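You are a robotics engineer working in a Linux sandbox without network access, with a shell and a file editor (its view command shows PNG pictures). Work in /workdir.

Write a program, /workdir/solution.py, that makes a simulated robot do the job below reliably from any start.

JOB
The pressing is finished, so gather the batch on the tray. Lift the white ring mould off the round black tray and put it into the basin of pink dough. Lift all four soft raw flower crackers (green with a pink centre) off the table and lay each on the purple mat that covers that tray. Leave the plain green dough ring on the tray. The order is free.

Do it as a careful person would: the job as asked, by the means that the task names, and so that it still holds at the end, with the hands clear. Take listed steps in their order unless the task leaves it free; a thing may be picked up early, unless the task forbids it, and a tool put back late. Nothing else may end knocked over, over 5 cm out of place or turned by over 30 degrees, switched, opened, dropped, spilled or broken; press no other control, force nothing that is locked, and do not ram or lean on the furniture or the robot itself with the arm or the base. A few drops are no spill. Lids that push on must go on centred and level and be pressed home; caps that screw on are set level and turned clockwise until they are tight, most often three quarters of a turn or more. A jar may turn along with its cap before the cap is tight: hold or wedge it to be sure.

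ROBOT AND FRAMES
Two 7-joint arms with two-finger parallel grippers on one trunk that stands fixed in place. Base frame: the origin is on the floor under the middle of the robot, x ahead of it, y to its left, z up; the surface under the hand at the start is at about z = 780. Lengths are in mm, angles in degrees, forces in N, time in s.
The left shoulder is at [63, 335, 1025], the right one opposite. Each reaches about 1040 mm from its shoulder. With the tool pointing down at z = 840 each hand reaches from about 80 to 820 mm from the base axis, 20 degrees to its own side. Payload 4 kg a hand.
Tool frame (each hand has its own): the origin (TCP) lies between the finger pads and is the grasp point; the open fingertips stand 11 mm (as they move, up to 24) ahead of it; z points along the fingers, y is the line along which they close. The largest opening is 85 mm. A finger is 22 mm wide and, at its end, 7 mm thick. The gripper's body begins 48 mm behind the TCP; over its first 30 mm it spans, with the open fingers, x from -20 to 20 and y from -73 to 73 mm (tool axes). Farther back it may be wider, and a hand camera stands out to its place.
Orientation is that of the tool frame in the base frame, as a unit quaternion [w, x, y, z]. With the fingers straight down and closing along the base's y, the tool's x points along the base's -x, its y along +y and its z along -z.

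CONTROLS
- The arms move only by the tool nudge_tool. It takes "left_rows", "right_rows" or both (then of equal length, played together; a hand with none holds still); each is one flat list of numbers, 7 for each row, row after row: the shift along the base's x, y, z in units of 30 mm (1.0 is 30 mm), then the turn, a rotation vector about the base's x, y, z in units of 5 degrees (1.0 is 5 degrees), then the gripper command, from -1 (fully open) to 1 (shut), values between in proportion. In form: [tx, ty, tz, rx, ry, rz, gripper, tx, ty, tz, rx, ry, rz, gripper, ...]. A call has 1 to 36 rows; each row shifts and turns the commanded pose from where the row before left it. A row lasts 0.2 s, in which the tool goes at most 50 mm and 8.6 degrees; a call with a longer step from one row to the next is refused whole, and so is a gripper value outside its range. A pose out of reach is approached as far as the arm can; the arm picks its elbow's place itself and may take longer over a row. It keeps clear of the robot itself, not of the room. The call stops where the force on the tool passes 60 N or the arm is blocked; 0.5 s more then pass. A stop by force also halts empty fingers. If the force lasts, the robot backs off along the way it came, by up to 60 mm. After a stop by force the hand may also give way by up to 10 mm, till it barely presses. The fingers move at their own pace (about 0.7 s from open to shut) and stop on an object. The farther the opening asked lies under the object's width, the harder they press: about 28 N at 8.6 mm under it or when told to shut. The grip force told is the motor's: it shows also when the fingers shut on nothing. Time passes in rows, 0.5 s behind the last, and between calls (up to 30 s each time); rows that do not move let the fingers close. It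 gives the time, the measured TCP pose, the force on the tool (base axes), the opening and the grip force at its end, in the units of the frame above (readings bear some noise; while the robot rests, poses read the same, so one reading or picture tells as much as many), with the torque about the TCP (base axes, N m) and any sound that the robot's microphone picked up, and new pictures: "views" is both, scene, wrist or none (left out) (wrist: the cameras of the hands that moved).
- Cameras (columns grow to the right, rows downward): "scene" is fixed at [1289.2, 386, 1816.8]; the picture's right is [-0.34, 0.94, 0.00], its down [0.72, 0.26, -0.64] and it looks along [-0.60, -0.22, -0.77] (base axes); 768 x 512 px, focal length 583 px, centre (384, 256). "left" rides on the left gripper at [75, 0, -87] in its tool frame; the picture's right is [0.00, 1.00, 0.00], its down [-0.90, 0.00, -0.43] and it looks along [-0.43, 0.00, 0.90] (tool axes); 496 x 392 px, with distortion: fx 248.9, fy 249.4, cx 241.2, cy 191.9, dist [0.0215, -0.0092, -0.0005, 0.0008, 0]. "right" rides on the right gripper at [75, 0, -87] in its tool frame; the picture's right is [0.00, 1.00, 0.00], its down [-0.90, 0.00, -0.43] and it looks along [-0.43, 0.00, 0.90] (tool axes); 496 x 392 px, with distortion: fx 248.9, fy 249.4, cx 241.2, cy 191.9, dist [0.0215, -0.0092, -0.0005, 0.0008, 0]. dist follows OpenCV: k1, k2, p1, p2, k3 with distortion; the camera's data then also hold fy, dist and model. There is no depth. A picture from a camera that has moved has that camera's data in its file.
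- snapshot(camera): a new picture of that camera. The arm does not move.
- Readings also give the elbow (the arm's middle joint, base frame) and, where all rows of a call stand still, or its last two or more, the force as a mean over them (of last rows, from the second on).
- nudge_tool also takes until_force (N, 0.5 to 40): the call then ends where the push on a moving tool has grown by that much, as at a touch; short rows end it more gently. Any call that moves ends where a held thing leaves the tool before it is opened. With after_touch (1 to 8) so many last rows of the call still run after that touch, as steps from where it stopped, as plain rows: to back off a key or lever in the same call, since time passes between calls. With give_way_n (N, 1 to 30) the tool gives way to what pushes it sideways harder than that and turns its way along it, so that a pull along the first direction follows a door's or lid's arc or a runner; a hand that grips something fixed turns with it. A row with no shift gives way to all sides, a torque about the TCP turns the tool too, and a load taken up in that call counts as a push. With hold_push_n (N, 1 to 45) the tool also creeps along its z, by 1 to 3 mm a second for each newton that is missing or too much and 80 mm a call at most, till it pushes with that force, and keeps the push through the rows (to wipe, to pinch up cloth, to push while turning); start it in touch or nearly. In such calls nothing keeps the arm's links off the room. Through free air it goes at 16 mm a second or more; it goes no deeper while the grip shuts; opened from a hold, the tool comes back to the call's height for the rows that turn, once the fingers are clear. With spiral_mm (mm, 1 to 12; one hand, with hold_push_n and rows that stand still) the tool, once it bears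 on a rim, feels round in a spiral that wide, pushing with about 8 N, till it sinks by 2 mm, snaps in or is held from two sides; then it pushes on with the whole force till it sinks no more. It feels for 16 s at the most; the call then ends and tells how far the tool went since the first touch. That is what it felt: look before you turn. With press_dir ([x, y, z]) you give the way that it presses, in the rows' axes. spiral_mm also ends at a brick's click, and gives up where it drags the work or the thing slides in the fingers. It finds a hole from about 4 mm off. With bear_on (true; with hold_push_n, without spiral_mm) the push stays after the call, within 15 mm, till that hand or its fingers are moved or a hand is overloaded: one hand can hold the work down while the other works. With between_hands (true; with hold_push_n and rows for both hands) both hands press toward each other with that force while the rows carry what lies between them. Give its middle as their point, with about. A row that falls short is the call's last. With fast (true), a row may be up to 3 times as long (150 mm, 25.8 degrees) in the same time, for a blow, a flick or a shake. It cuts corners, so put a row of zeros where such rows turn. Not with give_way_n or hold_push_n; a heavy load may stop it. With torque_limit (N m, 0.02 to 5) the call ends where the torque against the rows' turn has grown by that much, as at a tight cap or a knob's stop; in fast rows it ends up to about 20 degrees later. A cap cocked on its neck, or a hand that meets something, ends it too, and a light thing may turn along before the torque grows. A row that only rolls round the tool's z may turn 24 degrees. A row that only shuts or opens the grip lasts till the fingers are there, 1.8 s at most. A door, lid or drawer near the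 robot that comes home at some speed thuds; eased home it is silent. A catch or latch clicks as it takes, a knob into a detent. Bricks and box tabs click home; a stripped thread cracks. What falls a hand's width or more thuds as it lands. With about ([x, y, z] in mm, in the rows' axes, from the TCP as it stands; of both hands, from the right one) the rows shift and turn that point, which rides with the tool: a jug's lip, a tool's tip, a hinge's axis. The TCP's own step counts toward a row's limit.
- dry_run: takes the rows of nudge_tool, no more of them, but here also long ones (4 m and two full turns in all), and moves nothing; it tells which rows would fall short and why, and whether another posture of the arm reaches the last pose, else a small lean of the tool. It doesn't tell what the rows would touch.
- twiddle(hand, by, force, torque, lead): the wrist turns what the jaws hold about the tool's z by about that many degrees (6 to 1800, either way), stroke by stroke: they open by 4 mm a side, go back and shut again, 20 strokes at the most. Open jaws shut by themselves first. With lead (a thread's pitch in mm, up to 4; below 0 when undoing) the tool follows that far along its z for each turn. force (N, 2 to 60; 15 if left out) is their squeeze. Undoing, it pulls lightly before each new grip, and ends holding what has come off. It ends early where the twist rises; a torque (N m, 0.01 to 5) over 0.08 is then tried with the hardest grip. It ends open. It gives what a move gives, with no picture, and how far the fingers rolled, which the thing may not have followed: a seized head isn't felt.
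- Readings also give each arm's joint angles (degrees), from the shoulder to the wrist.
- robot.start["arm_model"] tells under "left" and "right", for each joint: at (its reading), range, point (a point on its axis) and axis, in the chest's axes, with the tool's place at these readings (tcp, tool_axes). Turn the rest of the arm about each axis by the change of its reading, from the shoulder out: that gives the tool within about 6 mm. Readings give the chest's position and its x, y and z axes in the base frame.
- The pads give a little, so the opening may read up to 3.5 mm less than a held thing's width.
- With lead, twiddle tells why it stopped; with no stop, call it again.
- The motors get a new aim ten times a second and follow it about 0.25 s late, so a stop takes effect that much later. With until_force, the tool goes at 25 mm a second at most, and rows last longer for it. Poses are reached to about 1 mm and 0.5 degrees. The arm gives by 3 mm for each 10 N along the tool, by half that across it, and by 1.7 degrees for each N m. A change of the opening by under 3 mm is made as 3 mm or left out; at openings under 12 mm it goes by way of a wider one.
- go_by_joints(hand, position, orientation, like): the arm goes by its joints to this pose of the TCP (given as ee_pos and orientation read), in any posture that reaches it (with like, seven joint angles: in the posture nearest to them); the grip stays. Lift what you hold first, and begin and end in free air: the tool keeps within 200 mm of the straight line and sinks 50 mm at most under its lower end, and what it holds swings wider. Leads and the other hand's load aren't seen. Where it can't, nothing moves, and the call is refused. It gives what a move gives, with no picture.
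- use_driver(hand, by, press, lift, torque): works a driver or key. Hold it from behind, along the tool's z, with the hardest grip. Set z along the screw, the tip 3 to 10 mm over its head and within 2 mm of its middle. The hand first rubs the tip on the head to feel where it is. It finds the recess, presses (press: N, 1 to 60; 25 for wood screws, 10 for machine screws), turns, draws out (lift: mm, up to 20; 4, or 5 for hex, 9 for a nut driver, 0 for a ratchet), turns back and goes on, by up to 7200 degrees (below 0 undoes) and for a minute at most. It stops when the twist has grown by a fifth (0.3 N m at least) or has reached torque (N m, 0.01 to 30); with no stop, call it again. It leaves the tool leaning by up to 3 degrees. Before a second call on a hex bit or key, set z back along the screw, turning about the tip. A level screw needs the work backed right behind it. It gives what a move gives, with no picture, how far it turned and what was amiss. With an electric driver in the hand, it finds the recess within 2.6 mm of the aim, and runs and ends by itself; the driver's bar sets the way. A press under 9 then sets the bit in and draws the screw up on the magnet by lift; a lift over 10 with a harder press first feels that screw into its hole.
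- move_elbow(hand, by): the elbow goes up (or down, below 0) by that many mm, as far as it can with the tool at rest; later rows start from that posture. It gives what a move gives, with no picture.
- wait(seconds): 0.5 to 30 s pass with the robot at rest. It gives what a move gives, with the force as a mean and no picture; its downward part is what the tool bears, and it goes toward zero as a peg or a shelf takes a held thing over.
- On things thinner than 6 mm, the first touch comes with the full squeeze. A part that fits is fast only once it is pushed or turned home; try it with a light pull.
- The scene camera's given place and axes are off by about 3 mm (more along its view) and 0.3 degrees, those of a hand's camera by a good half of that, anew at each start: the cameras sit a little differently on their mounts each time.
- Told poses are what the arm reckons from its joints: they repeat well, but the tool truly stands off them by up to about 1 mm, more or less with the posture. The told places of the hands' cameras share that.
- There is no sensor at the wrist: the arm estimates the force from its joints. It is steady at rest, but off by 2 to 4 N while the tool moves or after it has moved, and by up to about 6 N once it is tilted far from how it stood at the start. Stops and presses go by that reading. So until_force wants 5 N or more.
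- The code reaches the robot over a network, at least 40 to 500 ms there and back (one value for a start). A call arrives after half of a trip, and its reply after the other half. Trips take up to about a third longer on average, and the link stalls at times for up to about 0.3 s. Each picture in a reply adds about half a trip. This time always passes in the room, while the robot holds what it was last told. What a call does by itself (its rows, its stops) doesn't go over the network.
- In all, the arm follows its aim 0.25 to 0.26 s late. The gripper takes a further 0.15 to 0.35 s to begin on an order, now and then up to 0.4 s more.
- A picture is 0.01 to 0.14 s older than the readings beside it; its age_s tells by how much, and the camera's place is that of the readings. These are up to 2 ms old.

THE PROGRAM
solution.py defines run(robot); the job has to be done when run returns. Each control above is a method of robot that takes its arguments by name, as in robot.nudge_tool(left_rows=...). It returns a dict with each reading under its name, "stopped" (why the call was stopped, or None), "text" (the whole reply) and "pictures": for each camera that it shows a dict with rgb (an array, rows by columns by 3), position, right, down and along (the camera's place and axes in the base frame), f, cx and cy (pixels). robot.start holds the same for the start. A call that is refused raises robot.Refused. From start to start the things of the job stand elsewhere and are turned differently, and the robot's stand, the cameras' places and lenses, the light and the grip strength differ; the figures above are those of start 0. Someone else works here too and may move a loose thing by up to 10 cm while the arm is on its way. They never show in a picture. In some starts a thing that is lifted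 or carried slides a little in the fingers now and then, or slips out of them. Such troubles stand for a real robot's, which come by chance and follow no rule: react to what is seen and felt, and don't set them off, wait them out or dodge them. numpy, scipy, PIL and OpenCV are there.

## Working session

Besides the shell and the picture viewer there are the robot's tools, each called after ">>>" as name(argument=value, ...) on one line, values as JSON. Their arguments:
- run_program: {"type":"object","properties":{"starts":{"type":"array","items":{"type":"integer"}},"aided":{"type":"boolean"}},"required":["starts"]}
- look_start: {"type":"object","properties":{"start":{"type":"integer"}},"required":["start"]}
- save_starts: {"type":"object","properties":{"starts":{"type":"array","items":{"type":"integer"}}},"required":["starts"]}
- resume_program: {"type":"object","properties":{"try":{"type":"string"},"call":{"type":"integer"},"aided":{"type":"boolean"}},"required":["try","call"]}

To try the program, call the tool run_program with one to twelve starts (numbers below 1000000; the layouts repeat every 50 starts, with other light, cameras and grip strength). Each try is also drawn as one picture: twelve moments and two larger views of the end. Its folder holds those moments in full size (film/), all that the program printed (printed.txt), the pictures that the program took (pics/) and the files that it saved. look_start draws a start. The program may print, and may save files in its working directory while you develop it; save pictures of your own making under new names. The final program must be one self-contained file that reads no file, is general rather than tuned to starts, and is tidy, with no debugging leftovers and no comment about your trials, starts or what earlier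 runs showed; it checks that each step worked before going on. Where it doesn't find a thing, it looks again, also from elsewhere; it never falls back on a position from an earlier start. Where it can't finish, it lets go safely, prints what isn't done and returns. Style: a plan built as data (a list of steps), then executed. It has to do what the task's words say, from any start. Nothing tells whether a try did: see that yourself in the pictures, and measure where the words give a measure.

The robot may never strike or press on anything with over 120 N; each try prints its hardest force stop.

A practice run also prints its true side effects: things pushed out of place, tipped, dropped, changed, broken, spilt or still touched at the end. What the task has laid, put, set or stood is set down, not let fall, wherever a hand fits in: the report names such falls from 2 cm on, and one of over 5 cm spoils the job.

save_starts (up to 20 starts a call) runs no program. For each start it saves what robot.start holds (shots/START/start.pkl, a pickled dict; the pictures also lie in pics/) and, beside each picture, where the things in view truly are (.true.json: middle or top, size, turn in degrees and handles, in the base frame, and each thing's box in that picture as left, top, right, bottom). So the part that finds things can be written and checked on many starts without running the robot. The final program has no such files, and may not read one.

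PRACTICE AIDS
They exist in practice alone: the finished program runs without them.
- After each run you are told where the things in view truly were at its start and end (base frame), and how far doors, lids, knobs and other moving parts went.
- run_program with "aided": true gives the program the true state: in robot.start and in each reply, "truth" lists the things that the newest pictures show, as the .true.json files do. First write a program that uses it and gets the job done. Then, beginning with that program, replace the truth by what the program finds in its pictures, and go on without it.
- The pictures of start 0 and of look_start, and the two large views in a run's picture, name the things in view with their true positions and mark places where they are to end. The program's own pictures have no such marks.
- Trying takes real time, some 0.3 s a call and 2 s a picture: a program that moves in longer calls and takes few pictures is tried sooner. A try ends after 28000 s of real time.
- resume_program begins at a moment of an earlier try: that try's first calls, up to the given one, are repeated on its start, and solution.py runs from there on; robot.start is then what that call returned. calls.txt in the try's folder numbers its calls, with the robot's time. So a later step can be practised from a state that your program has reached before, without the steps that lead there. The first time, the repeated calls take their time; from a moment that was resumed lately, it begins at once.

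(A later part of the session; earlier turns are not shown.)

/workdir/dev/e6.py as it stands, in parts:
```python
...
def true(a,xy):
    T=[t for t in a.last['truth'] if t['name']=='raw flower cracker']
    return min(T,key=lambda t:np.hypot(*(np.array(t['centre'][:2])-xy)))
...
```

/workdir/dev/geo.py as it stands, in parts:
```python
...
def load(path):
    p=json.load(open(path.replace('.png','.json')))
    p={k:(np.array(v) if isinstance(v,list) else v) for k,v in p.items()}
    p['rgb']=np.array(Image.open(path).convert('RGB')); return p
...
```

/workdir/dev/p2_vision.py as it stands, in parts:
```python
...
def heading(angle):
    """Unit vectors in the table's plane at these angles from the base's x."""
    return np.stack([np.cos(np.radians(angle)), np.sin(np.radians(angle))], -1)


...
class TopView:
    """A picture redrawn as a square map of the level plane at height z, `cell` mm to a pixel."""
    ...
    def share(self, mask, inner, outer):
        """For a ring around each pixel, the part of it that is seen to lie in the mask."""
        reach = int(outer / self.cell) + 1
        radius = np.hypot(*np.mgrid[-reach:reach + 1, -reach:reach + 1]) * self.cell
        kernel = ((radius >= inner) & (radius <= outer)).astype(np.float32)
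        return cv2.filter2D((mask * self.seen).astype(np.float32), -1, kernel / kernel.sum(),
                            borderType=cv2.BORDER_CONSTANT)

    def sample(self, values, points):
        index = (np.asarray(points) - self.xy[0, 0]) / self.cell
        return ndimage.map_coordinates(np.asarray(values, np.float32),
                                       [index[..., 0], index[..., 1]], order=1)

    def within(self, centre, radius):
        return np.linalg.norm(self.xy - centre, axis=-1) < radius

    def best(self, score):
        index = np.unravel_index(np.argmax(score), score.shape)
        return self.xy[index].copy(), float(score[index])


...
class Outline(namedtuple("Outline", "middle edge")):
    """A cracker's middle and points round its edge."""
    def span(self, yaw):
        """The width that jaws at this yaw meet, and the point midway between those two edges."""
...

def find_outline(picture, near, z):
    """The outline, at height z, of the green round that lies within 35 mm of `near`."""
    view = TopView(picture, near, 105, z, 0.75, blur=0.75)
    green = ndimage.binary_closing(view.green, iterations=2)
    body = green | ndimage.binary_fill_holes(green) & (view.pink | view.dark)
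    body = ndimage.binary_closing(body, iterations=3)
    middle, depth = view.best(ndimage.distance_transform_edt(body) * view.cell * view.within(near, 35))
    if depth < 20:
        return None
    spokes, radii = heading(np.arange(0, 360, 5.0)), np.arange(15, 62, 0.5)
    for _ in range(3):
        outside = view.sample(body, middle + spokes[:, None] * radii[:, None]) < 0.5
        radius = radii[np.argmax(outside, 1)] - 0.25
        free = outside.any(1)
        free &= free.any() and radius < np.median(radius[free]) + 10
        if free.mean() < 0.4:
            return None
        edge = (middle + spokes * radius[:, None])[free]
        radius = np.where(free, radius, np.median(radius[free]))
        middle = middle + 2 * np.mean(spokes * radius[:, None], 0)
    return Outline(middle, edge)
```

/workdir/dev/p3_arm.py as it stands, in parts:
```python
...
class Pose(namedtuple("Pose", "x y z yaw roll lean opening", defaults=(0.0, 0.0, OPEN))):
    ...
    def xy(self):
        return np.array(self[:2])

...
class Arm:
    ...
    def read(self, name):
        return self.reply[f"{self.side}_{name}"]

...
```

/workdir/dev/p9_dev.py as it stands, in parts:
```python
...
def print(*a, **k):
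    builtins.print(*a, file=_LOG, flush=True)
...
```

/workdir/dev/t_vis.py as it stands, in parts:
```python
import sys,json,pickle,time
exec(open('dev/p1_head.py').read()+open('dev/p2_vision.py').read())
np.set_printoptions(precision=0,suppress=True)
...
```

```bash
cd /workdir && cat dev/p4_job.py dev/p9_dev.py
```

```text
# ---------------------------------------------------------------- the job

def spread_spots(tray, taken, count):
    """Places near the tray's middle for `count` crackers, as far from each other and the taken ones as can be."""
    grid = np.mgrid[-100:101:5, -100:101:5].reshape(2, -1).T
    grid = tray + grid[np.linalg.norm(grid, axis=1) <= SPOT_RADIUS]
    best_room, best = -1.0, None
    for turn in range(0, 360, 15):
        spots = list(tray + SPOT_RADIUS * heading(turn + 72.0 * np.arange(count)))
        for index in list(range(count)) * 8:
            others = np.array(taken + spots[:index] + spots[index + 1:]).reshape(-1, 2)
            crowding = (np.linalg.norm(grid[:, None] - others, axis=2) / 100 + 0.01) ** -8.0
            spots[index] = grid[np.argmin(crowding.sum(1))]
        room = min([norm(a - b) for i, a in enumerate(spots) for b in taken + spots[:i]], default=0.0)
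        if room > best_room:
            best_room, best = room, spots
    return best


def finger_room(xy, yaw, reach, rounds):
    """Least gap between the green rounds and fingers that stand `reach` to either side of xy."""
    fingers = [xy + side * reach * heading(yaw + 90) for side in (-1, 1)]
    return min([norm(finger - other) - CRACKER_RADIUS for finger in fingers for other in rounds], default=99.0)


class Job:
    """What is known of the things, and the moves that handle them."""

    def __init__(self, robot):
        self.robot = robot
        self.left, self.right = Arm(robot, "left"), Arm(robot, "right")
        self.tray = self.basin = self.ring = self.spot = self.origin = None
        self.mould_in_basin = False
        self.on_tray, self.laid, self.on_table = [], [], []
        self.setbacks = 0

    # ---- looking

    @property
    def view_yaw(self):
        """The side from which the hands look; it changes with every setback."""
        return (190.0, 130.0, 250.0)[self.setbacks % 3]

    def scene(self):
        return self.robot.snapshot(camera="scene")["pictures"]["scene"]

    def survey(self):
        pictures = [self.scene()]
        if self.setbacks:
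            pictures.append(self.right.look_over(WORK_CENTRE - [100, 0], REST_Z, self.view_yaw))
            self.right.rest()
            pictures.append(self.left.look_over(WORK_CENTRE + [0, 330], REST_Z, self.view_yaw))
            self.left.rest()
        else:
            pictures += [self.robot.start["pictures"][side] for side in ("left", "right")]
        self.tray = find_tray(pictures)
        self.basin = next((xy for xy in map(find_basin, pictures) if xy is not None), None)
        if self.tray is None or self.basin is None:
            raise Trouble("the tray or the basin is not to be seen")

    def look_at_tray(self, arm):
        picture = arm.look_over(self.tray, yaw=self.view_yaw)
        tray = find_tray([picture])
        if tray is None:
            tray = find_tray([picture, self.scene()])
        if tray is None:
            raise Trouble("the tray is not to be seen")
        tray = self.tray = tray if norm(tray - self.tray) > 18 else self.tray
        self.on_tray = [xy for xy in find_rounds(picture, tray, 280, MAT_Z + CRACKER_HEIGHT) if norm(xy - tray) < TRAY_RADIUS]
        if not self.on_tray:
            raise Trouble("the green ring is not to be seen")
        ring = min(self.on_tray, key=lambda xy: 0 if self.ring is None else norm(xy - tray - self.ring))
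        self.ring = ring - tray
        self.laid = [xy for xy in self.on_tray if xy is not ring and norm(xy - tray) < LAID_RADIUS]
        self.note("tray")
        return picture

    def table_crackers(self, picture):
        found = []
        for xy in find_rounds(picture, SHOULDER["right"], REACH + 60, TABLE_Z + 6):
            eye = picture["position"]
            over_tray = xy + (eye[:2] - xy) * MAT_HEIGHT / (eye[2] - TABLE_Z - 6)
            if norm(over_tray - self.tray) > MAT_RADIUS and norm(xy - SHOULDER["right"]) < REACH:
                found.append(xy)
        return found

    def look_at_table(self):
        """Find the crackers on the table with the hand's camera, led by the scene camera."""
        guesses = self.on_table or self.table_crackers(self.scene()) or [REST["right"]]
        for place in [np.mean(guesses, 0)] + guesses + [(self.tray + REST["right"]) / 2]:
            self.on_table = self.table_crackers(self.right.look_over(place, yaw=self.view_yaw))
            if self.on_table:
                return

    def look_into_basin(self):
        """Find the basin anew, a free spot in it, and whether the mould is there."""
        arm = self.left
        out = self.basin - SHOULDER["left"]
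        view = Pose(*(self.basin - 30 * out / norm(out)), REST_Z - 20, bearing(out) + 180, lean=-25.0)
        arm.go(arm.pose.but(z=max(arm.pose.z, OVER_RIM_Z)), view, look=True)
        basin = find_basin(arm.picture)
        if basin is None:
            raise Trouble("the basin is not to be seen")
        self.basin = basin
        self.spot, room = find_bare_floor(arm.picture, basin)
        scores = [find_mould([arm.picture], basin, FLOOR_RADIUS, TABLE_Z + height)[1] for height in (25, 40, 55, 70)]
        self.mould_in_basin = max(scores) > 0.4
        self.note("basin", room, np.round(scores, 2))

    def note(self, *tags):
        pass

    # ---- the mould

    def locate_mould(self):
        """The mould's middle and the height of what it lies on: the mat or else the table."""
        pictures = [self.look_at_tray(self.left), self.scene()]
        for surface, centre, half in (MAT_Z, self.tray, MAT_RADIUS), (TABLE_Z, (self.tray + self.basin) / 2, 550):
            for picture in pictures:
                xy, score = find_mould([picture], centre, half, surface + MOULD_HEIGHT)
                self.note("mould?", xy, score)
                if score > 0.35:
                    return xy, surface
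        raise Trouble("the mould is not to be seen")

    def mould_near(self, xy, half, surface):
        xy, score = find_mould([self.left.picture], xy, half, surface + MOULD_HEIGHT, 1.0)
        self.note("mould", xy, score)
        if score < 0.45:
            raise Trouble("the mould is no longer where it was")
        return xy

    def check_mould_held(self):
        self.note("width", self.left.read("width"))
        if not 2.0 < self.left.read("width") < 10.0:
            raise Trouble("the mould is not between the fingers")

    def take_mould(self, side, basin_yaw):
        """Pinch the mould's wall on this side of the hand, well above the mat, and lift it."""
        arm = self.left
        xy, surface = self.locate_mould()
        arm.look_over(xy, surface + 130)
        xy = self.mould_near(xy, 130, surface)
        low = surface + 8.5

        def grip_at(xy, yaw):
            return Pose(*(xy + side * MOULD_RADIUS * heading(yaw + 90)), low, yaw, lean=-12.0, opening=34.0)

        def cost(yaw):
            finger = xy + side * (MOULD_RADIUS + 24) * heading(yaw + 90)
            room = min([norm(finger - other) - CRACKER_RADIUS for other in self.on_tray]
                       + [norm(finger - self.tray) - TRAY_RADIUS - 30 if surface < MAT_Z else 99])
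            return max(0, 25 - room) + 0.02 * abs(yaw - basin_yaw)

        for yaw in sorted(YAWS, key=cost):
            if arm.reaches(grip_at(xy, yaw).but(z=surface + 90), grip_at(xy, yaw)):
                break
        else:
            raise Trouble("the mould is out of reach")
        arm.go(grip_at(xy, yaw).but(z=surface + 90), grip_at(xy, yaw).but(z=low + 26), step=30, look=True)
        grip = grip_at(self.mould_near(xy, 30, surface), yaw)
        arm.go(grip.but(z=low + 18))
        if arm.feel_down(18, force=8.0):
            raise Trouble("a finger came down on something")
        arm.load = "mould"
        arm.go(*arm.jaw_path(14.0), *[arm.pose.but(opening=0.0)] * 4)
        self.check_mould_held()
        arm.go(arm.pose.but(z=MAT_Z + 40), step=12, look=True)
        self.check_mould_held()

    def set_down_mould(self):
        arm = self.left
        if arm.read("width") > 2.0 and not arm.feel_down(arm.pose.z - TABLE_Z):
            raise Trouble("the mould found nothing to rest on")
        self.note("touch", arm.pose.z, arm.read("wrist_force"), arm.read("width"))
        arm.go(*[arm.pose.but(opening=26.0)] * 4)
        arm.load = None
        arm.go(arm.pose.but(z=arm.pose.z + 40), step=10)

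    def move_mould(self):
        arm = self.left
        self.look_into_basin()
        if self.mould_in_basin:
            return
        yaw = arm.pose.yaw
        side = 1 if (self.basin - self.spot) @ heading(yaw + 90) > 0 else -1
        offset = side * MOULD_RADIUS * heading(yaw + 90)
        seen_at = find_basin(self.scene())
        self.take_mould(side, yaw)
        for lean in (12.0, 16.0, 20.0, 25.0, 30.0):
            over = Pose(*(self.basin + offset), OVER_RIM_Z, yaw, lean=-lean, opening=0.0)
            inside = over.but(self.spot + offset, z=TABLE_Z + 75)
            if arm.in_range(over, inside):
                break
        else:
            raise Trouble("the basin is out of reach")
        towards = (arm.pose.xy - self.basin) / norm(arm.pose.xy - self.basin)
        arm.go(over.but(self.basin + towards * (BASIN_RADIUS + 110), lean=arm.pose.lean), over, step=40)
        self.check_mould_held()
        now_at = find_basin(self.scene())
        self.note("over", lean, seen_at, now_at)
        if seen_at is not None and now_at is not None and norm(now_at - seen_at) > 25:
            self.basin, inside = self.basin + now_at - seen_at, inside.but(inside.xy + now_at - seen_at)
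            arm.go(over.but(self.basin + offset))
        arm.go(inside, step=25)
        self.check_mould_held()
        self.set_down_mould()
        arm.go(arm.pose.but(self.basin, z=OVER_RIM_Z))
        self.look_into_basin()
        arm.rest()

    # ---- the crackers

    def outline_near(self, xy, surface):
        outline = find_outline(self.right.picture, xy, surface + CRACKER_HEIGHT)
        if outline is None:
            raise Trouble("the cracker is no longer where it was")
        return outline

    def push_out(self, xy):
        """Slide a cracker that lies too close to the shoulder for an upright hand away from it."""
        arm = self.right
        out = bearing(xy - SHOULDER["right"])
        behind = Pose(*(xy - heading(out) * (CRACKER_RADIUS + 17)), TABLE_Z + 14, out + 180, lean=22.0, opening=30.0)
        route = [behind.but(xy, z=arm.pose.z), behind.but(z=TABLE_Z + 35), behind]
        if not arm.reaches(*route):
            raise Trouble("the cracker is out of reach")
        arm.go(*route, step=20)
        if not arm.feel_down(16):
            raise Trouble("the fingers did not find the table")
        self.note("push", arm.pose.z, xy)
        low = arm.pose.but(z=arm.pose.z + 0.8)
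        end = low.but(SHOULDER["right"] + heading(out) * (WRIST_RANGE[0] - 25))
        arm.go(low, end, end.but(end.xy - 8 * heading(out)), end.but(end.xy - 8 * heading(out), z=TABLE_Z + 30), step=6, look=True)
        self.note("pushed")
        return end.xy + heading(out) * CRACKER_RADIUS

    def choose_grip(self, outline, surface, others):
        """The best yaw for the jaws and the side of the finger that comes down first, if any is in reach."""
        arm = self.right

        def cost(grip):
            yaw, side = grip
            width, middle = outline.span(yaw)
            across = heading(yaw + 90)
            rim_gap = min(abs(norm(middle + reach * across - self.tray) - TRAY_RADIUS) for reach in (-75, -45, 45, 75))
            return (width + max(0, 8 - finger_room(middle + 4 * side * across, yaw, 50, others))
                    + 3 * max(0, 25 - rim_gap) + 0.005 * abs(yaw - arm.pose.yaw))

        grips = sorted(((yaw, side) for yaw in YAWS for side in (1, -1)), key=cost)
        for yaw, side in grips:
            low = Pose(*outline.middle, surface, yaw)
            if cost((yaw, side)) < cost(grips[0]) + 2 and arm.reaches(low.but(z=arm.pose.z), low.but(roll=-4.0 * side), low):
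                return yaw, side
        return None

    def take_cracker(self, xy, surface, others):
        """Squeeze the cracker's rim from two sides with the fingertips on the surface."""
        arm = self.right
        arm.look_over(xy, surface + 80)
        outline = self.outline_near(xy, surface)
        choice = self.choose_grip(outline, surface, others)
        if choice is None and surface == TABLE_Z and norm(outline.middle - SHOULDER["right"]) < WRIST_RANGE[0] + 20:
            xy = self.push_out(outline.middle)
            arm.look_over(xy, surface + 80)
            outline = self.outline_near(xy, surface)
            choice = self.choose_grip(outline, surface, others)
        if choice is None:
            raise Trouble("the cracker is out of reach")
        yaw, side = choice
        low = Pose(*outline.middle, surface + 25, yaw)
        arm.go(low.but(z=arm.pose.z), low, step=20, look=True)
        width, middle = self.outline_near(outline.middle, surface).span(yaw)
        across = heading(yaw + 90)
        tilted = low.but(roll=-4.0 * side)
        arm.go(tilted.with_fingertip(side, [*(middle + side * across * (width / 2 + 3)), surface + 9]))
        touched = arm.feel_down(14)
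        felt = arm.pose.fingertip(side)[2] - 0.5
        self.note("felt", side, felt, width, yaw, arm.read("joint angles"))
        if not touched or abs(felt - surface) > 3:
            raise Trouble("the finger did not come down on the bare surface")
        rim = [*(middle + side * across * (width / 2 - 4)), felt + 0.3]
        level = low.with_fingertip(side, rim).but(z=felt - (0.8 if surface < MAT_Z else -0.3))
        grip = level.but(middle, opening=width - SQUEEZE)
        arm.load, self.origin = "cracker", (middle, surface)
        arm.go(tilted.with_fingertip(side, rim), *tilted.with_fingertip(side, rim).blend(level, 3), step=3)
        arm.go(*level.blend(grip, len(arm.jaw_path(grip.opening))))
        self.note("shut")

    def fingers_on_dough(self):
        """The sides, 1 or -1, of those fingers whose tips are seen to have green dough against them."""
        pose = self.right.pose
        view = TopView(self.right.picture, pose.xy, 60, pose.z + 1, 1.0, blur=1.0)
        along, across = ((view.xy - pose.xy) @ heading([pose.yaw, pose.yaw + 90]).T).transpose(2, 0, 1)
        shares = {side: view.green[(np.abs(along) < 13) & (np.abs(side * across - pose.opening / 2 + 5) < 3.5)].mean() for side in (-1, 1)}
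        self.note("fingers", shares[-1], shares[1])
        return [side for side in (-1, 1) if shares[side] > 0.3]

    def carry_cracker(self, spot):
        arm = self.right
        peeled, lifted = arm.pose.but(z=arm.pose.z + 18), arm.pose.but(z=CARRY_Z)

        def cost(yaw):
            room_to_strip = arm.in_range(*[Pose(*spot, MAT_Z, yaw, roll) for roll in (-STRIP_ROLL - 3, STRIP_ROLL + 3)])
            return max(0, 25 - finger_room(spot, yaw, 70, self.on_tray)) + 0.1 * abs(yaw - lifted.yaw) + 99 * (not room_to_strip)

        for path in (path_through(arm.pose, [peeled], 6) + path_through(peeled, [lifted], 16),
                     [lifted.but(spot, yaw=min(YAWS, key=cost))]):
            arm.go(*path, step=35, look=True)
            if len(self.fingers_on_dough()) < 2:
                raise Trouble("the cracker slipped")

    def set_down_cracker(self, surface):
        """Lower the cracker, open, and free the finger that the raw dough clings to."""
        arm = self.right
        arm.feel_down(arm.pose.z - surface - 2.5, force=7.0)
        self.note("down")
        arm.go(*arm.jaw_path(OPEN), look=True)
        self.note("open")
        outline = self.outline_near(arm.pose.xy, surface)
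        for _ in range(TRIES):
            self.strip(outline.middle, surface)
            outline = self.clinging(outline.middle, surface)
            if outline is None:
                arm.load = None
                return
        raise Trouble("the cracker will not come off the finger")

    def strip(self, middle, surface):
        """Hold the cracker's middle down with the free finger and draw the caught one out of its rim."""
        arm = self.right
        across = (middle - arm.pose.xy) @ heading(arm.pose.yaw + 90)
        side = 1 if across > 0 else -1
        opening = np.clip(OPEN / 2 - abs(across), 24.0, 40.0)
        self.note("strip", across, opening)
        caught = np.array([*arm.pose.fingertip(side)[:2], surface + 12])
        level = arm.pose.with_fingertip(side, caught)
        tilted = level.but(roll=-STRIP_ROLL * side)
        swing = [pose.with_fingertip(side, caught) for pose in level.blend(tilted, 4) + arm.jaw_path(opening, tilted)]
        pressed = level.but(opening=opening).with_fingertip(side, caught).but(z=surface + 7.5)
        arm.go(*swing, *swing[-1].blend(pressed, 6), step=12, look=True)
        self.note("pressed")
        drawn = pressed.but(roll=12.0 * side, opening=OPEN)
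        arm.go(*[pose.with_fingertip(-side, pressed.fingertip(-side)) for pose in pressed.blend(drawn, 12)], look=True)
        self.note("drawn")

    def clinging(self, middle, surface):
        """Raise the hand by stages; gives the cracker's outline if it comes along, else None."""
        arm = self.right
        near, z = (middle + arm.pose.xy) / 2, surface + CRACKER_HEIGHT
        arm.go(arm.pose.but(z=arm.pose.z + 6), arm.pose.but(z=surface + 22, roll=0.0), step=6, look=True)
        before = find_outline(arm.picture, near, z)
        arm.go(arm.pose.but(z=surface + 48), step=7, look=True)
        after = find_outline(arm.picture, near, z)
        self.note("raised", None if before is None or after is None else np.round([norm(after.middle - before.middle), norm(before.middle - middle)], 1))
        if before is None or after is not None and norm(after.middle - before.middle) < 4:
            return None
        arm.go(arm.pose.but(z=surface + 8), step=7, look=True)
        return find_outline(arm.picture, before.middle, z) or before

    def give_up_cracker(self):
        """After a slip: if the cracker still hangs on, lay it flat on the mat or where it came from."""
        arm = self.right
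        arm.go(arm.pose, look=True)
        if self.fingers_on_dough():
            xy, surface = (arm.pose.xy, MAT_Z) if norm(arm.pose.xy - self.tray) < LAID_RADIUS else self.origin
            arm.go(arm.pose.but(xy), step=25, look=True)
            sides = self.fingers_on_dough()
            if sides:
                trail = 0.5 * (arm.pose.z - surface - 15) * sum(sides) * heading(arm.pose.yaw + 90)
                arm.go(arm.pose.but(xy + trail, z=min(arm.pose.z, surface + 20)), step=8)
                self.set_down_cracker(surface)
        arm.load = None

    def move_cracker(self):
        self.look_at_table()
        strays = [xy for xy in self.on_tray if norm(xy - self.tray) >= LAID_RADIUS and norm(xy - self.tray - self.ring) > 1]
        if not self.on_table + strays:
            self.look_at_tray(self.right)
            raise Trouble("no further cracker is to be seen")
        xy = min(self.on_table or strays, key=lambda xy: (norm(xy - SHOULDER["right"]) < WRIST_RANGE[0] + 20, norm(xy - self.tray)))
        others = [other for other in self.on_table or self.on_tray if other is not xy]
        self.on_tray = [other for other in self.on_tray if other is not xy]
        spots = spread_spots(self.tray, self.on_tray, CRACKERS - len(self.laid))
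        self.take_cracker(xy, TABLE_Z if self.on_table else MAT_Z, others)
        self.carry_cracker(max(spots, key=lambda spot: norm(spot - xy)))
        self.set_down_cracker(MAT_Z)
        self.look_at_tray(self.right)

    # ---- the hands

    def rest_arms(self):
        self.left.rest()
        self.right.rest()

    def arms_at_rest(self):
        return all(norm(arm.pose.xy - REST[arm.side]) < 10 and arm.pose.yaw == 180 and not arm.load
                   for arm in (self.left, self.right))

    def let_go(self):
        """After a setback: set down what is still held where it is, and clear the view."""
        self.setbacks += 1
        if self.left.load:
            self.set_down_mould()
        if self.right.load:
            self.give_up_cracker()
        self.rest_arms()
        if self.tray is not None:
            self.look_at_tray(self.right)
            self.right.rest()


# ---------------------------------------------------------------- the plan

Step = namedtuple("Step", "goal action check")


def make_plan(job):
    return [
        Step("the arms are ready", job.rest_arms, job.arms_at_rest),
        Step("the tray and the basin are found", job.survey, lambda: job.tray is not None and job.basin is not None),
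        Step("the mould lies in the basin", job.move_mould, lambda: job.mould_in_basin),
        *[Step(f"cracker {count} lies on the mat", job.move_cracker, lambda count=count: len(job.laid) >= count)
          for count in range(1, CRACKERS + 1)],
        Step("the hands are clear", job.rest_arms, job.arms_at_rest),
    ]


def run(robot):
    job = Job(robot)
    for step in make_plan(job):
        for _ in range(TRIES):
            try:
                step.action()
            except (Trouble, robot.Refused) as trouble:
                print(f"{step.goal}: {trouble}")
                job.let_go()
            if step.check():
                break
        else:
            print("Not done:", step.goal)
            return


import builtins, random
_LOG = open("log.txt", "w")
np.set_printoptions(precision=1, suppress=True)
def print(*a, **k):
    builtins.print(*a, file=_LOG, flush=True)
def _fmt(x):
    return "%.2f" % x if isinstance(x, float) else str(x)
def _note(self, tag, *more):
    arm = max((self.left, self.right), key=lambda a: a.reply["time_s"])
    truth = arm.reply.get("truth", [])
    m = arm.measured()
    s = "  %-8s t %.0f " % (tag, arm.reply["time_s"]) + " ".join(map(_fmt, more))
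    def tr(name): return [t for t in truth if t["name"] == name]
    if tag == "tray":
        s += " %s laid %d on %s" % (self.tray, len(self.laid), np.round(np.array(self.on_tray) - self.tray).tolist())
        if tr("round footed tray"): s += " | err %s" % (self.tray - tr("round footed tray")[0]["centre"][:2])
    elif tag == "basin":
        s += " %s spot %s in %s" % (self.basin, self.spot - self.basin, self.mould_in_basin)
        if tr("ring mould"): s += " | mould %s" % tr("ring mould")[0]["centre"]
    elif tag in ("mould", "mould?", "touch", "width", "over"):
        if tr("ring mould"): s += " | mould %s" % tr("ring mould")[0]["centre"]
    elif tag != "felt":
        s += " ; w %.1f gf %.1f Fz %.1f tipz %.1f" % (arm.read("width"), arm.read("gripper_force"), arm.read("wrist_force")[2], m.z)
        T = tr("raw flower cracker")
        if T:
            t = min(T, key=lambda t: norm(np.array(t["centre"]) - np.array(m[:3]))); d = np.array(t["centre"][:2]) - m.xy
            s += " | z %.0f top %.0f rel %.1f d %.0f %.0f" % (t["centre"][2], t["top_z"], t["centre"][2] - m.z, d @ heading(m.yaw), d @ heading(m.yaw + 90))
    print(s)
Job.note = _note
```

```bash
cd /workdir && ls runs | tail -30 && cat runs/016_start3/log.txt && cat runs/016_start4/log.txt && cat dev/last.sh dev/geo.py dev/mont.py && ls runs/016_start3/pics | head -80
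```

```text
002_start1
003_start0
004_start0
005_start0
006_start0
006_start9
007_start9
008_start0
008_start9
009_start0
010_start0
011_start0
011_start1
011_start2
011_start3
012_start3
013_start3
013_start4
014_start3
015_start3
016_start3
016_start4
  basin    t 17 50.48 [0.2 0.2 0.2 0.2] [782. 500.] spot [64. 44.] in False | mould [394.0, -36.0, 842.0]
  tray     t 21  [450.  60.] laid 0 on [[-4.0, 126.0]] | err [1. 2.]
  mould?   t 21 [397.5 -33. ] 0.99 | mould [394.0, -36.0, 842.0]
  mould    t 23 [397.5 -35. ] 0.93 | mould [394.0, -36.0, 842.0]
  mould    t 25 [396.5 -37. ] 0.60 | mould [394.0, -36.0, 842.0]
  width    t 31 4.40 | mould [395.0, -38.0, 843.0]
  width    t 32 4.40 | mould [395.0, -39.0, 875.0]
  width    t 36 4.40 | mould [782.0, 498.0, 996.0]
  over     t 36 20.00 [782. 500.] [782. 500.] | mould [782.0, 498.0, 996.0]
  width    t 39 4.40 | mould [845.0, 543.0, 854.0]
  touch    t 44 797.87 [0.4, -0.6, 1.5] 4.80 | mould [845.0, 542.0, 799.0]
  basin    t 52 50.91 [1.  0.5 0.4 0.4] [782. 504.] spot [64. 42.] in True | mould [846.0, 543.0, 793.0]
  felt     t 66 1 779.78 89.30 260.00 [-6.6, 41.1, -22.6, 103.8, 20.0, 42.5, 53.6]
  shut     t 70  ; w 60.0 gf 2.7 Fz 3.2 tipz 780.8 | z 785 top 794 rel 4.2 d -5 1
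  fingers  t 72 0.79 0.99 ; w 59.7 gf 0.8 Fz -2.6 tipz 860.7 | z 860 top 868 rel -0.7 d -5 2
  fingers  t 75 1.00 1.00 ; w 59.7 gf 0.1 Fz -1.2 tipz 859.9 | z 855 top 866 rel -4.9 d -5 3
  down     t 77  ; w 59.7 gf 1.2 Fz -0.9 tipz 837.6 | z 841 top 848 rel 3.4 d -5 3
  open     t 79  ; w 85.2 gf 0.1 Fz 0.3 tipz 837.5 | z 841 top 848 rel 3.5 d -5 3
  strip    t 79 -1.28 40.00 ; w 85.2 gf 0.1 Fz 0.3 tipz 837.5 | z 841 top 848 rel 3.5 d -5 3
  pressed  t 84  ; w 40.0 gf 0.5 Fz 4.0 tipz 846.1 | z 840 top 846 rel -6.1 d -5 25
  drawn    t 88  ; w 86.0 gf 1.3 Fz 1.6 tipz 853.7 | z 840 top 846 rel -13.7 d -5 46
  raised   t 91 None ; w 85.2 gf 0.1 Fz -0.9 tipz 882.7 | z 841 top 847 rel -41.7 d -6 47
  tray     t 94  [450.  60.] laid 1 on [[-84.0, 40.0], [-4.0, 122.0]] | err [1. 2.]
  felt     t 106 1 779.78 88.46 270.00 [-4.2, 30.0, -17.5, 128.9, 17.9, 26.7, 62.3]
  shut     t 109  ; w 56.8 gf 3.4 Fz 3.6 tipz 781.1 | z 814 top 839 rel 32.9 d 8 -5
  fingers  t 112 0.64 0.95 ; w 55.9 gf 0.2 Fz -1.9 tipz 860.5 | z 893 top 919 rel 32.5 d 8 -5
cracker 2 lies on the mat: stopped in row 4 (right hand): the held thing left the tool; the commanded pose is now the measured one
  fingers  t 114 0.32 0.49 ; w 59.7 gf 0.1 Fz -3.0 tipz 860.6 | z 899 top 927 rel 38.4 d -3 -10
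  fingers  t 116 0.00 0.31 ; w 59.7 gf 0.0 Fz -1.4 tipz 861.2 | z 801 top 830 rel -60.2 d -122 15
  down     t 120  ; w 59.7 gf 0.1 Fz -1.6 tipz 782.7 | z 784 top 793 rel 1.3 d 108 18
  open     t 122  ; w 85.2 gf 0.0 Fz -0.6 tipz 782.8 | z 784 top 793 rel 1.2 d 108 18
  basin    t 16 51.22 [0.2 0.2 0.2 0.2] [682. 496.] spot [60. 48.] in False | mould [244.0, 35.0, 842.0]
  tray     t 21  [350.  56.] laid 0 on [[-6.0, 128.0]] | err [ 1. -2.]
  mould?   t 21 [242.   33.5] 1.00 | mould [244.0, 35.0, 842.0]
  mould    t 23 [245.   33.5] 0.97 | mould [244.0, 35.0, 842.0]
  mould    t 25 [245.   33.5] 0.77 | mould [244.0, 35.0, 842.0]
  width    t 31 4.80 | mould [245.0, 32.0, 843.0]
  width    t 32 4.80 | mould [244.0, 32.0, 875.0]
  width    t 36 4.80 | mould [681.0, 496.0, 997.0]
  over     t 36 12.00 [690. 504.] [690. 504.] | mould [681.0, 496.0, 997.0]
  width    t 39 4.80 | mould [742.0, 544.0, 855.0]
  touch    t 44 794.94 [0.2, -0.1, 0.5] 4.80 | mould [742.0, 544.0, 794.0]
  basin    t 51 52.15 [1.  0.6 0.4 0.4] [682. 496.] spot [62. 44.] in True | mould [742.0, 544.0, 793.0]
  felt     t 64 1 779.19 84.50 260.00 [-6.6, 33.4, -23.8, 123.4, 22.2, 31.2, 46.5]
  shut     t 69  ; w 55.7 gf 1.8 Fz 2.8 tipz 779.1 | z 786 top 795 rel 6.9 d -3 3
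  fingers  t 71 0.52 0.99 ; w 55.3 gf 0.7 Fz -2.3 tipz 861.0 | z 866 top 875 rel 5.0 d -3 4
  fingers  t 74 0.54 1.00 ; w 55.3 gf 1.1 Fz -0.1 tipz 860.3 | z 865 top 873 rel 4.7 d -3 3
  down     t 77  ; w 55.3 gf 0.7 Fz 0.8 tipz 838.0 | z 843 top 851 rel 5.0 d -4 4
  open     t 79  ; w 84.7 gf 0.0 Fz 0.6 tipz 838.0 | z 841 top 848 rel 3.0 d -3 13
  strip    t 79 7.70 34.80 ; w 84.7 gf 0.0 Fz 0.6 tipz 838.0 | z 841 top 848 rel 3.0 d -3 13
  pressed  t 84  ; w 34.8 gf 0.2 Fz 3.6 tipz 845.2 | z 842 top 849 rel -3.2 d -3 -12
  drawn    t 88  ; w 85.1 gf 0.0 Fz 3.4 tipz 854.0 | z 840 top 847 rel -14.0 d -3 -37
  raised   t 90 None ; w 85.1 gf 0.2 Fz -0.9 tipz 884.1 | z 841 top 847 rel -43.1 d -3 -39
  tray     t 94  [350.  56.] laid 1 on [[-78.0, 36.0], [-12.0, 122.0]] | err [ 1. -2.]
  felt     t 106 1 779.09 83.56 260.00 [-17.5, 32.8, -8.5, 119.7, 8.3, 32.0, 83.3]
  shut     t 110  ; w 54.7 gf 2.8 Fz 6.3 tipz 779.4 | z 787 top 800 rel 7.6 d 3 3
  fingers  t 112 0.70 0.21 ; w 54.0 gf 0.8 Fz -1.3 tipz 860.2 | z 868 top 881 rel 7.8 d 3 3
cracker 2 lies on the mat: the cracker slipped
  fingers  t 113 0.67 0.28 ; w 54.0 gf 1.0 Fz -1.2 tipz 859.8 | z 868 top 881 rel 8.2 d 3 3
  fingers  t 114 0.65 0.28 ; w 54.0 gf 1.1 Fz -1.2 tipz 859.9 | z 868 top 881 rel 8.1 d 3 3
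  down     t 119  ; w 54.0 gf 0.5 Fz 1.2 tipz 781.1 | z 789 top 802 rel 7.9 d 3 2
  open     t 121  ; w 84.7 gf 0.0 Fz 0.9 tipz 781.2 | z 785 top 795 rel 3.8 d 3 -5
  strip    t 121 -7.16 35.34 ; w 84.7 gf 0.0 Fz 0.9 tipz 781.2 | z 785 top 795 rel 3.8 d 3 -5
# usage: last.sh run n_from n_to out cols scale : montage of right pictures by index from the list
python3 dev/mont.py $4 $5 $6 $(ls runs/$1/pics/*_right.png | sed -n "$2,$3p")
import numpy as np, cv2, json
from PIL import Image
def load(path):
    p=json.load(open(path.replace('.png','.json')))
    p={k:(np.array(v) if isinstance(v,list) else v) for k,v in p.items()}
    p['rgb']=np.array(Image.open(path).convert('RGB')); return p
def project(pic,P):
    d=np.asarray(P,float)-pic['position']
    z=d@pic['along']; z=np.where(z<1,np.nan,z)
    x=d@pic['right']/z; y=d@pic['down']/z
    if 'dist' in pic:
        k1,k2,p1,p2,k3=pic['dist']; r2=x*x+y*y
        k=1+k1*r2+k2*r2**2+k3*r2**3
        x,y=x*k+2*p1*x*y+p2*(r2+2*x*x), y*k+p1*(r2+2*y*y)+2*p2*x*y
        x=np.where(r2>3,np.nan,x)
    return np.stack([pic['cx']+pic['f']*x,pic['cy']+pic.get('fy',pic['f'])*y],-1)
def ortho(pic,c,half,z,res):
    n=int(2*half/res)
    a=(np.arange(n)-(n-1)/2)*res
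    X,Y=np.meshgrid(c[0]+a,c[1]+a,indexing='ij')
    uv=np.nan_to_num(project(pic,np.stack([X,Y,np.full_like(X,z)],-1)),nan=-10).astype(np.float32)
    return cv2.remap(pic['rgb'],uv[...,0],uv[...,1],cv2.INTER_LINEAR)
import sys
from PIL import Image, ImageDraw
def mont(files,out,cols=3,scale=1.0):
    ims=[Image.open(f).convert('RGB') for f in files]
    ims=[i.resize((int(i.width*scale),int(i.height*scale)),Image.LANCZOS) for i in ims]
    w=max(i.width for i in ims);h=max(i.height for i in ims)
    W=Image.new('RGB',(w*cols,h*((len(ims)+cols-1)//cols)))
    for k,i in enumerate(ims):
        ImageDraw.Draw(i).text((4,4),'/'.join(files[k].split('/')[-3::2]),fill=(255,255,0))
        W.paste(i,((k%cols)*w,(k//cols)*h))
    W.save(out)
if __name__=='__main__': mont(sys.argv[4:],sys.argv[1],int(sys.argv[2]),float(sys.argv[3]))
000_left.json
000_left.png
000_right.json
000_right.png
000_scene.json
000_scene.png
005_scene.json
005_scene.png
006_left.json
006_left.png
007_scene.json
007_scene.png
009_left.json
009_left.png
010_scene.json
010_scene.png
012_left.json
012_left.png
014_left.json
014_left.png
019_left.json
019_left.png
022_scene.json
022_scene.png
030_left.json
030_left.png
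033_scene.json
033_scene.png
035_right.json
035_right.png
037_right.json
037_right.png
040_right.json
040_right.png
046_right.json
046_right.png
048_right.json
048_right.png
051_right.json
051_right.png
052_right.json
052_right.png
054_right.json
054_right.png
055_right.json
055_right.png
056_right.json
056_right.png
059_right.json
059_right.png
061_right.json
061_right.png
064_right.json
064_right.png
066_right.json
066_right.png
073_right.json
073_right.png
074_right.json
074_right.png
075_right.json
075_right.png
076_right.json
076_right.png
080_right.json
080_right.png
```

```bash
cd /workdir && P=runs/016_start3/pics; python3 dev/mont.py v/a.png 4 0.8 $P/040_right.png $P/046_right.png $P/048_right.png $P/051_right.png $P/052_right.png $P/054_right.png $P/055_right.png $P/056_right.png $P/066_right.png $P/073_right.png $P/074_right.png $P/075_right.png; cat runs/016_start3/calls.txt | sed -n 35,85p | cut -c1-150
```

```text
35 67.5 s nudge_tool
36 69.8 s nudge_tool
37 72.1 s nudge_tool
38 75.0 s nudge_tool
39 77.4 s nudge_tool
40 79.4 s nudge_tool
41 84.5 s nudge_tool
42 87.7 s nudge_tool
43 89.1 s nudge_tool
44 90.6 s nudge_tool
45 90.8 s dry_run
46 93.7 s nudge_tool
47 94.0 s dry_run
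48 96.8 s nudge_tool
49 97.3 s dry_run
50 99.4 s nudge_tool
51 99.6 s dry_run
52 102.9 s nudge_tool
53 103.8 s nudge_tool
54 105.5 s nudge_tool
55 107.3 s nudge_tool
56 109.3 s nudge_tool
57 111.5 s nudge_tool
58 112.9 s nudge_tool
59 113.8 s nudge_tool
60 115.5 s nudge_tool
61 118.0 s nudge_tool
62 119.8 s nudge_tool
63 121.7 s nudge_tool
```

View /workdir/v/a.png

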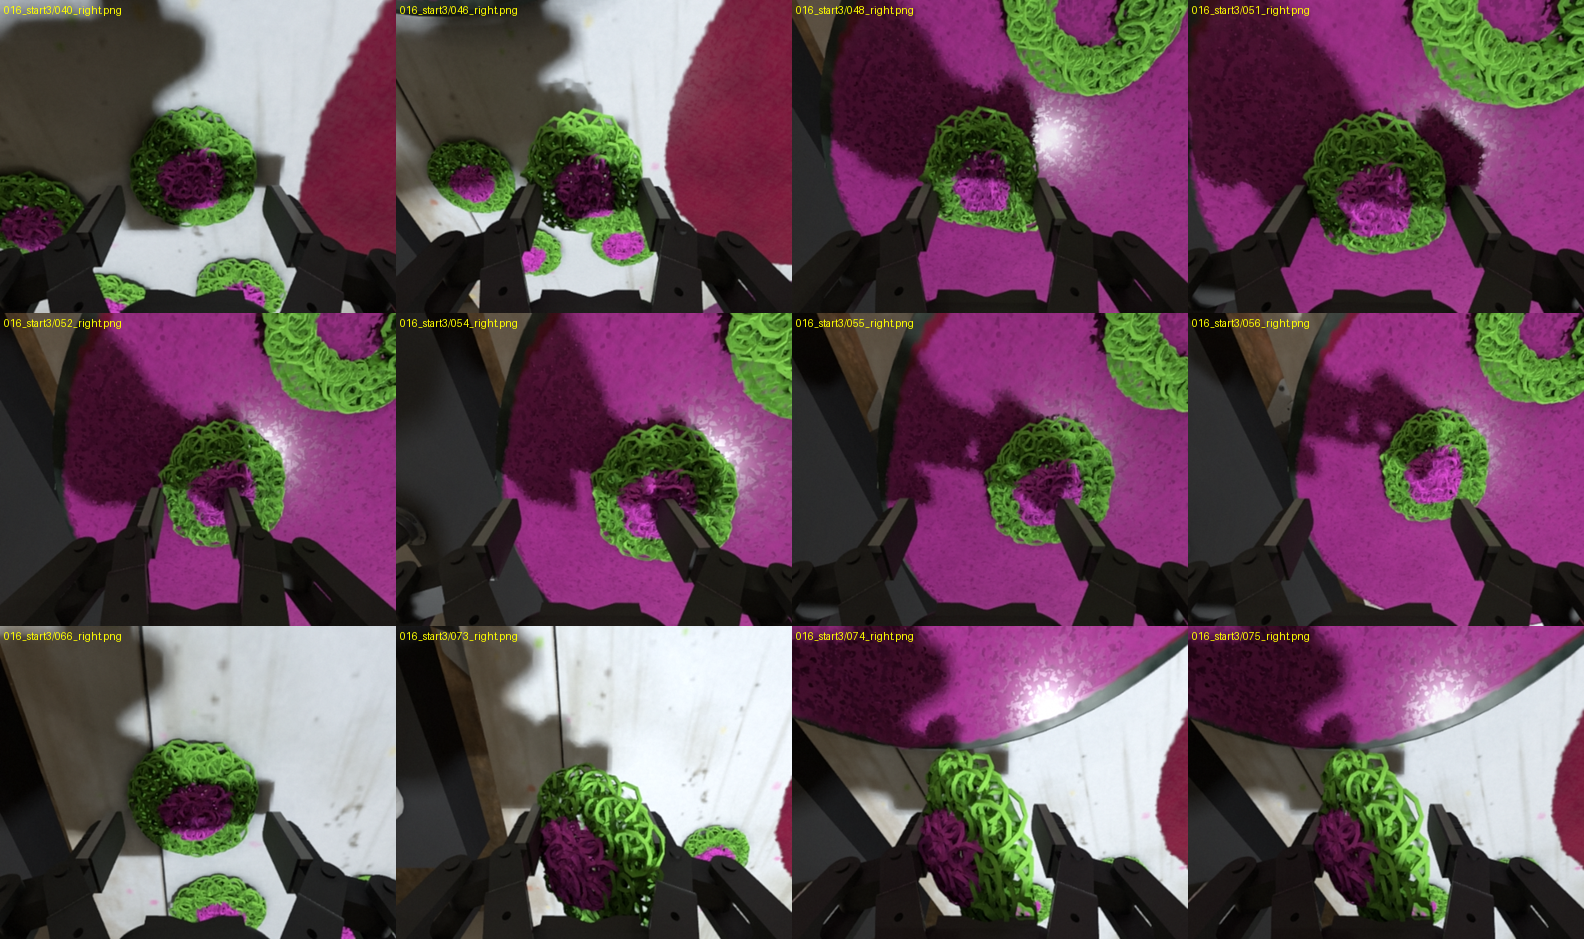

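```bash
cd /workdir && ls shots | head -30 && python3 - <<'E'
import json,glob
for s in (3,4,5):
    f=sorted(glob.glob(f'shots/{s}/pics/*scene*.true.json'))
    if not f: f=sorted(glob.glob(f'shots/{s}/**/*.true.json',recursive=True))
    t=json.load(open(f[-1]))
    t=t if isinstance(t,list) else t.get('things',t)
    for x in t:
        if 'cracker' in x['name'] or (s==3): print(s,{k:v for k,v in x.items() if k!='box'})
E
cat runs/016_start3/pics/055_right.json | head -c 900; ls runs/016_start3
```

```text
0
1
10
11
12
13
14
15
16
17
18
19
2
3
4
5
6
7
8
9
3 {'name': 'ring mould', 'centre': [394.0, -36.0, 842.0], 'size': [98.0, 96.0, 18.0], 'yaw': -111.0, 'tilt': 0, 'foot_top_z': [833.0, 851.0]}
3 {'name': 'pink dough basin', 'centre': [784.0, 500.0, 863.0], 'size': [428.0, 428.0, 166.0], 'yaw': -90.0, 'tilt': 0, 'foot_top_z': [780.0, 946.0]}
3 {'name': 'raw flower cracker', 'centre': [352.0, -285.0, 784.0], 'corners': [[382.0, -305.0, 781.0], [375.0, -247.0, 781.0], [313.0, -269.0, 785.0], [321.0, -310.0, 782.0]], 'top_z': 792.0}
3 {'name': 'round tray top', 'top': [449.0, 58.0, 832.0], 'size': [260.0, 260.0], 'yaw': -90.0}
3 {'name': 'raw flower cracker', 'centre': [361.0, -399.0, 784.0], 'corners': [[404.0, -380.0, 785.0], [359.0, -361.0, 784.0], [330.0, -402.0, 784.0], [382.0, -441.0, 784.0]], 'top_z': 793.0}
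3 {'name': 'raw flower cracker', 'centre': [485.0, -256.0, 785.0], 'corners': [[520.0, -251.0, 781.0], [480.0, -220.0, 784.0], [440.0, -258.0, 784.0], [479.0, -300.0, 784.0]], 'top_z': 792.0}
3 {'name': 'raw flower cracker', 'centre': [500.0, -399.0, 784.0], 'corners': [[531.0, -430.0, 784.0], [527.0, -370.0, 784.0], [464.0, -380.0, 781.0], [472.0, -432.0, 784.0]], 'top_z': 793.0}
3 {'name': 'net mat', 'centre': [440.0, 53.0, 835.0], 'corners': [[628.0, -2.0, 835.0], [494.0, 240.0, 835.0], [251.0, 107.0, 835.0], [404.0, -139.0, 835.0]], 'top_z': 836.0, 'own_corners': [[300.0, 193.0, 835.0], [302.0, -85.0, 835.0], [560.0, -101.0, 835.0], [579.0, 191.0, 835.0]], 'lies_open': 1.0}
3 {'name': 'net mat', 'centre': [448.0, 58.0, 834.0], 'corners': [[645.0, 80.0, 834.0], [426.0, 255.0, 834.0], [251.0, 35.0, 834.0], [470.0, -139.0, 834.0]], 'top_z': 835.0, 'own_corners': [[318.0, 207.0, 834.0], [296.0, -74.0, 834.0], [578.0, -92.0, 834.0], [583.0, 204.0, 834.0]], 'lies_open': 1.0}
3 {'name': 'net mat', 'centre': [453.0, 62.0, 833.0], 'corners': [[619.0, -56.0, 833.0], [585.0, 216.0, 833.0], [297.0, 195.0, 833.0], [320.0, -94.0, 833.0]], 'top_z': 833.0, 'own_corners': [[311.0, 208.0, 833.0], [320.0, -94.0, 833.0], [595.0, -84.0, 833.0], [585.0, 216.0, 833.0]], 'lies_open': 1.0}
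3 {'name': 'round footed tray', 'centre': [449.0, 58.0, 806.0], 'size': [419.0, 419.0, 52.0], 'yaw': -90.0, 'tilt': 0, 'foot_top_z': [780.0, 832.0]}
3 {'name': 'green dough ring', 'centre': [436.0, 192.0, 839.0], 'corners': [[476.0, 166.0, 839.0], [454.0, 225.0, 837.0], [401.0, 202.0, 840.0], [430.0, 147.0, 837.0]], 'top_z': 845.0}
4 {'name': 'raw flower cracker', 'centre': [252.0, -285.0, 784.0], 'corners': [[282.0, -305.0, 781.0], [275.0, -247.0, 781.0], [213.0, -269.0, 785.0], [221.0, -310.0, 782.0]], 'top_z': 792.0}
4 {'name': 'raw flower cracker', 'centre': [261.0, -399.0, 784.0], 'corners': [[304.0, -380.0, 785.0], [259.0, -361.0, 784.0], [230.0, -402.0, 784.0], [282.0, -441.0, 784.0]], 'top_z': 793.0}
4 {'name': 'raw flower cracker', 'centre': [385.0, -256.0, 785.0], 'corners': [[420.0, -251.0, 781.0], [380.0, -220.0, 784.0], [340.0, -258.0, 784.0], [379.0, -300.0, 784.0]], 'top_z': 792.0}
4 {'name': 'raw flower cracker', 'centre': [400.0, -399.0, 784.0], 'corners': [[431.0, -430.0, 784.0], [427.0, -370.0, 784.0], [364.0, -380.0, 781.0], [372.0, -432.0, 784.0]], 'top_z': 793.0}
5 {'name': 'raw flower cracker', 'centre': [352.0, -285.0, 784.0], 'corners': [[382.0, -305.0, 781.0], [375.0, -247.0, 781.0], [313.0, -269.0, 785.0], [321.0, -310.0, 782.0]], 'top_z': 792.0}
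5 {'name': 'raw flower cracker', 'centre': [361.0, -399.0, 784.0], 'corners': [[404.0, -380.0, 785.0], [359.0, -361.0, 784.0], [330.0, -402.0, 784.0], [382.0, -441.0, 784.0]], 'top_z': 793.0}
5 {'name': 'raw flower cracker', 'centre': [485.0, -256.0, 785.0], 'corners': [[520.0, -251.0, 781.0], [480.0, -220.0, 784.0], [440.0, -258.0, 784.0], [479.0, -300.0, 784.0]], 'top_z': 792.0}
5 {'name': 'raw flower cracker', 'centre': [500.0, -399.0, 784.0], 'corners': [[531.0, -430.0, 784.0], [527.0, -370.0, 784.0], [464.0, -380.0, 781.0], [472.0, -432.0, 784.0]], 'top_z': 793.0}
{"position": [339.4, 181.3, 956.3], "right": [0.9845, -0.1751, -0.0003], "down": [-0.1579, -0.8887, 0.4305], "along": [-0.0757, -0.4239, -0.9025], "f": 248.9, "cx": 241.2, "cy": 191.9, "fy": 249.4, "dist": [0.0215, -0.0092, -0.0005, 0.0008, 0], "model": "radial", "age_s": 0.038}calls.txt
film
film.png
log.txt
pics
printed.txt
solution.py
```

```bash
cd /workdir && cat > dev/t_out.py <<'E'
import sys; sys.path.insert(0,'dev'); sys.path.insert(0,'.')
from geo import load
import numpy as np, cv2
exec(open('dev/p1_head.py').read()); exec(open('dev/p2_vision.py').read())
from PIL import Image
def show(path,near,z):
    p=load(path); o=find_outline(p,np.array(near,float),z)
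    v=TopView(p,near,70,z,0.35)
    im=np.dstack([v.r,v.g,v.b]).astype(np.uint8).copy()
    if o is not None:
        for e in list(o.edge)+[o.middle]:
            i=((e-v.xy[0,0])/0.35).astype(int); cv2.circle(im,(int(i[1]),int(i[0])),2,(255,0,0),-1)
        print(path,o.middle.round(1),[round(o.span(y)[0],1) for y in range(100,280,20)])
    else: print(path,None)
    return im
if __name__=='__main__':
    ims=[show('runs/016_start3/pics/040_right.png',(485,-256),786),show('runs/016_start4/pics/040_right.png',(385,-256),786),show('runs/016_start3/pics/066_right.png',(352,-285),786),
     show('runs/016_start3/pics/055_right.png',(366,98),842)]
    Image.fromarray(np.hstack(ims)).save('v/a.png')
E
ls runs/016_start4/pics | grep right.png | tr '\n' ' '; python3 dev/t_out.py
```

```text
000_right.png 034_right.png 036_right.png 039_right.png 045_right.png 047_right.png 050_right.png 051_right.png 053_right.png 054_right.png 055_right.png 058_right.png 060_right.png 063_right.png 065_right.png 072_right.png 073_right.png 074_right.png 078_right.png 079_right.png runs/016_start3/pics/040_right.png [ 481.3 -259.9] [np.float64(90.3), np.float64(91.0), np.float64(91.8), np.float64(94.1), np.float64(94.3), np.float64(94.6), np.float64(91.4), np.float64(90.3), np.float64(89.0)]Traceback (most recent call last):
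  File "/workdir/dev/t_out.py", line 17, in <module>
    ims=[show('runs/016_start3/pics/040_right.png',(485,-256),786),show('runs/016_start4/pics/040_right.png',(385,-256),786),show('runs/016_start3/pics/066_right.png',(352,-285),786),
                                                                   ~~~~^^^^^^^^^^^^^^^^^^^^^^^^^^^^^^^^^^^^^^^^^^^^^^^^^^^^^
  File "/workdir/dev/t_out.py", line 7, in show
    p=load(path); o=find_outline(p,np.array(near,float),z)
  File "/workdir/dev/geo.py", line 4, in load
    p=json.load(open(path.replace('.png','.json')))
                ~~~~^^^^^^^^^^^^^^^^^^^^^^^^^^^^^^
FileNotFoundError: [Errno 2] No such file or directory: 'runs/016_start4/pics/040_right.json'
```

```bash
cd /workdir && python3 - <<'E'
import re
s=open('dev/p2_vision.py').read()
old=s[s.index('def find_outline('):]
new='''def find_outline(picture, near, z):
    """The outline, at height z, of the green round that lies within 35 mm of `near`."""
    view = TopView(picture, near, 105, z, 0.75, blur=0.75)
    green = ndimage.binary_closing(view.green, iterations=2)
    middle, score = view.best((view.share(green, 28, 41) - 0.5 * view.share(green, 51, 58)) * view.within(near, 35))
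    if score < 0.5:
        return None
    body = green | view.within(middle, 31)
    body = ndimage.binary_closing(body | ndimage.binary_fill_holes(body) & (view.pink | view.dark), iterations=3)
    spokes, radii = heading(np.arange(0, 360, 5.0)), np.arange(15, 62, 0.5)
    for _ in range(3):
        outside = view.sample(body, middle + spokes[:, None] * radii[:, None]) < 0.5
        radius = radii[np.argmax(outside, 1)] - 0.25
        free = outside.any(1)
        free &= free.any() and np.abs(radius - np.median(radius[free])) < 9
        if free.mean() < 0.4:
            return None
        edge = (middle + spokes * radius[:, None])[free]
        radius = np.where(free, radius, np.median(radius[free]))
        middle = middle + 2 * np.mean(spokes * radius[:, None], 0)
    return Outline(middle, edge)
'''
open('dev/p2_vision.py','w').write(s.replace(old,new))
E
sed -i 's#016_start4/pics/040#016_start4/pics/039#; s#round(o.span(y)\[0\],1)#round(float(o.span(y)[0]),1)#' dev/t_out.py; python3 dev/t_out.py
```

```text
runs/016_start3/pics/040_right.png [ 481.3 -259.9] [90.3, 91.0, 91.3, 94.1, 94.3, 94.6, 91.8, 90.8, 89.0]
runs/016_start4/pics/039_right.png [ 378.8 -258.4] [86.8, 87.3, 88.3, 91.2, 90.0, 91.2, 88.3, 86.8, 85.2]
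runs/016_start3/pics/066_right.png [ 351.  -279.4] [88.3, 90.2, 91.1, 92.8, 92.6, 94.8, 95.0, 93.1, 87.8]
runs/016_start3/pics/055_right.png [369.1 102. ] [84.4, 89.1, 93.1, 96.8, 96.8, 96.1, 91.6, 91.8, 85.0]
```

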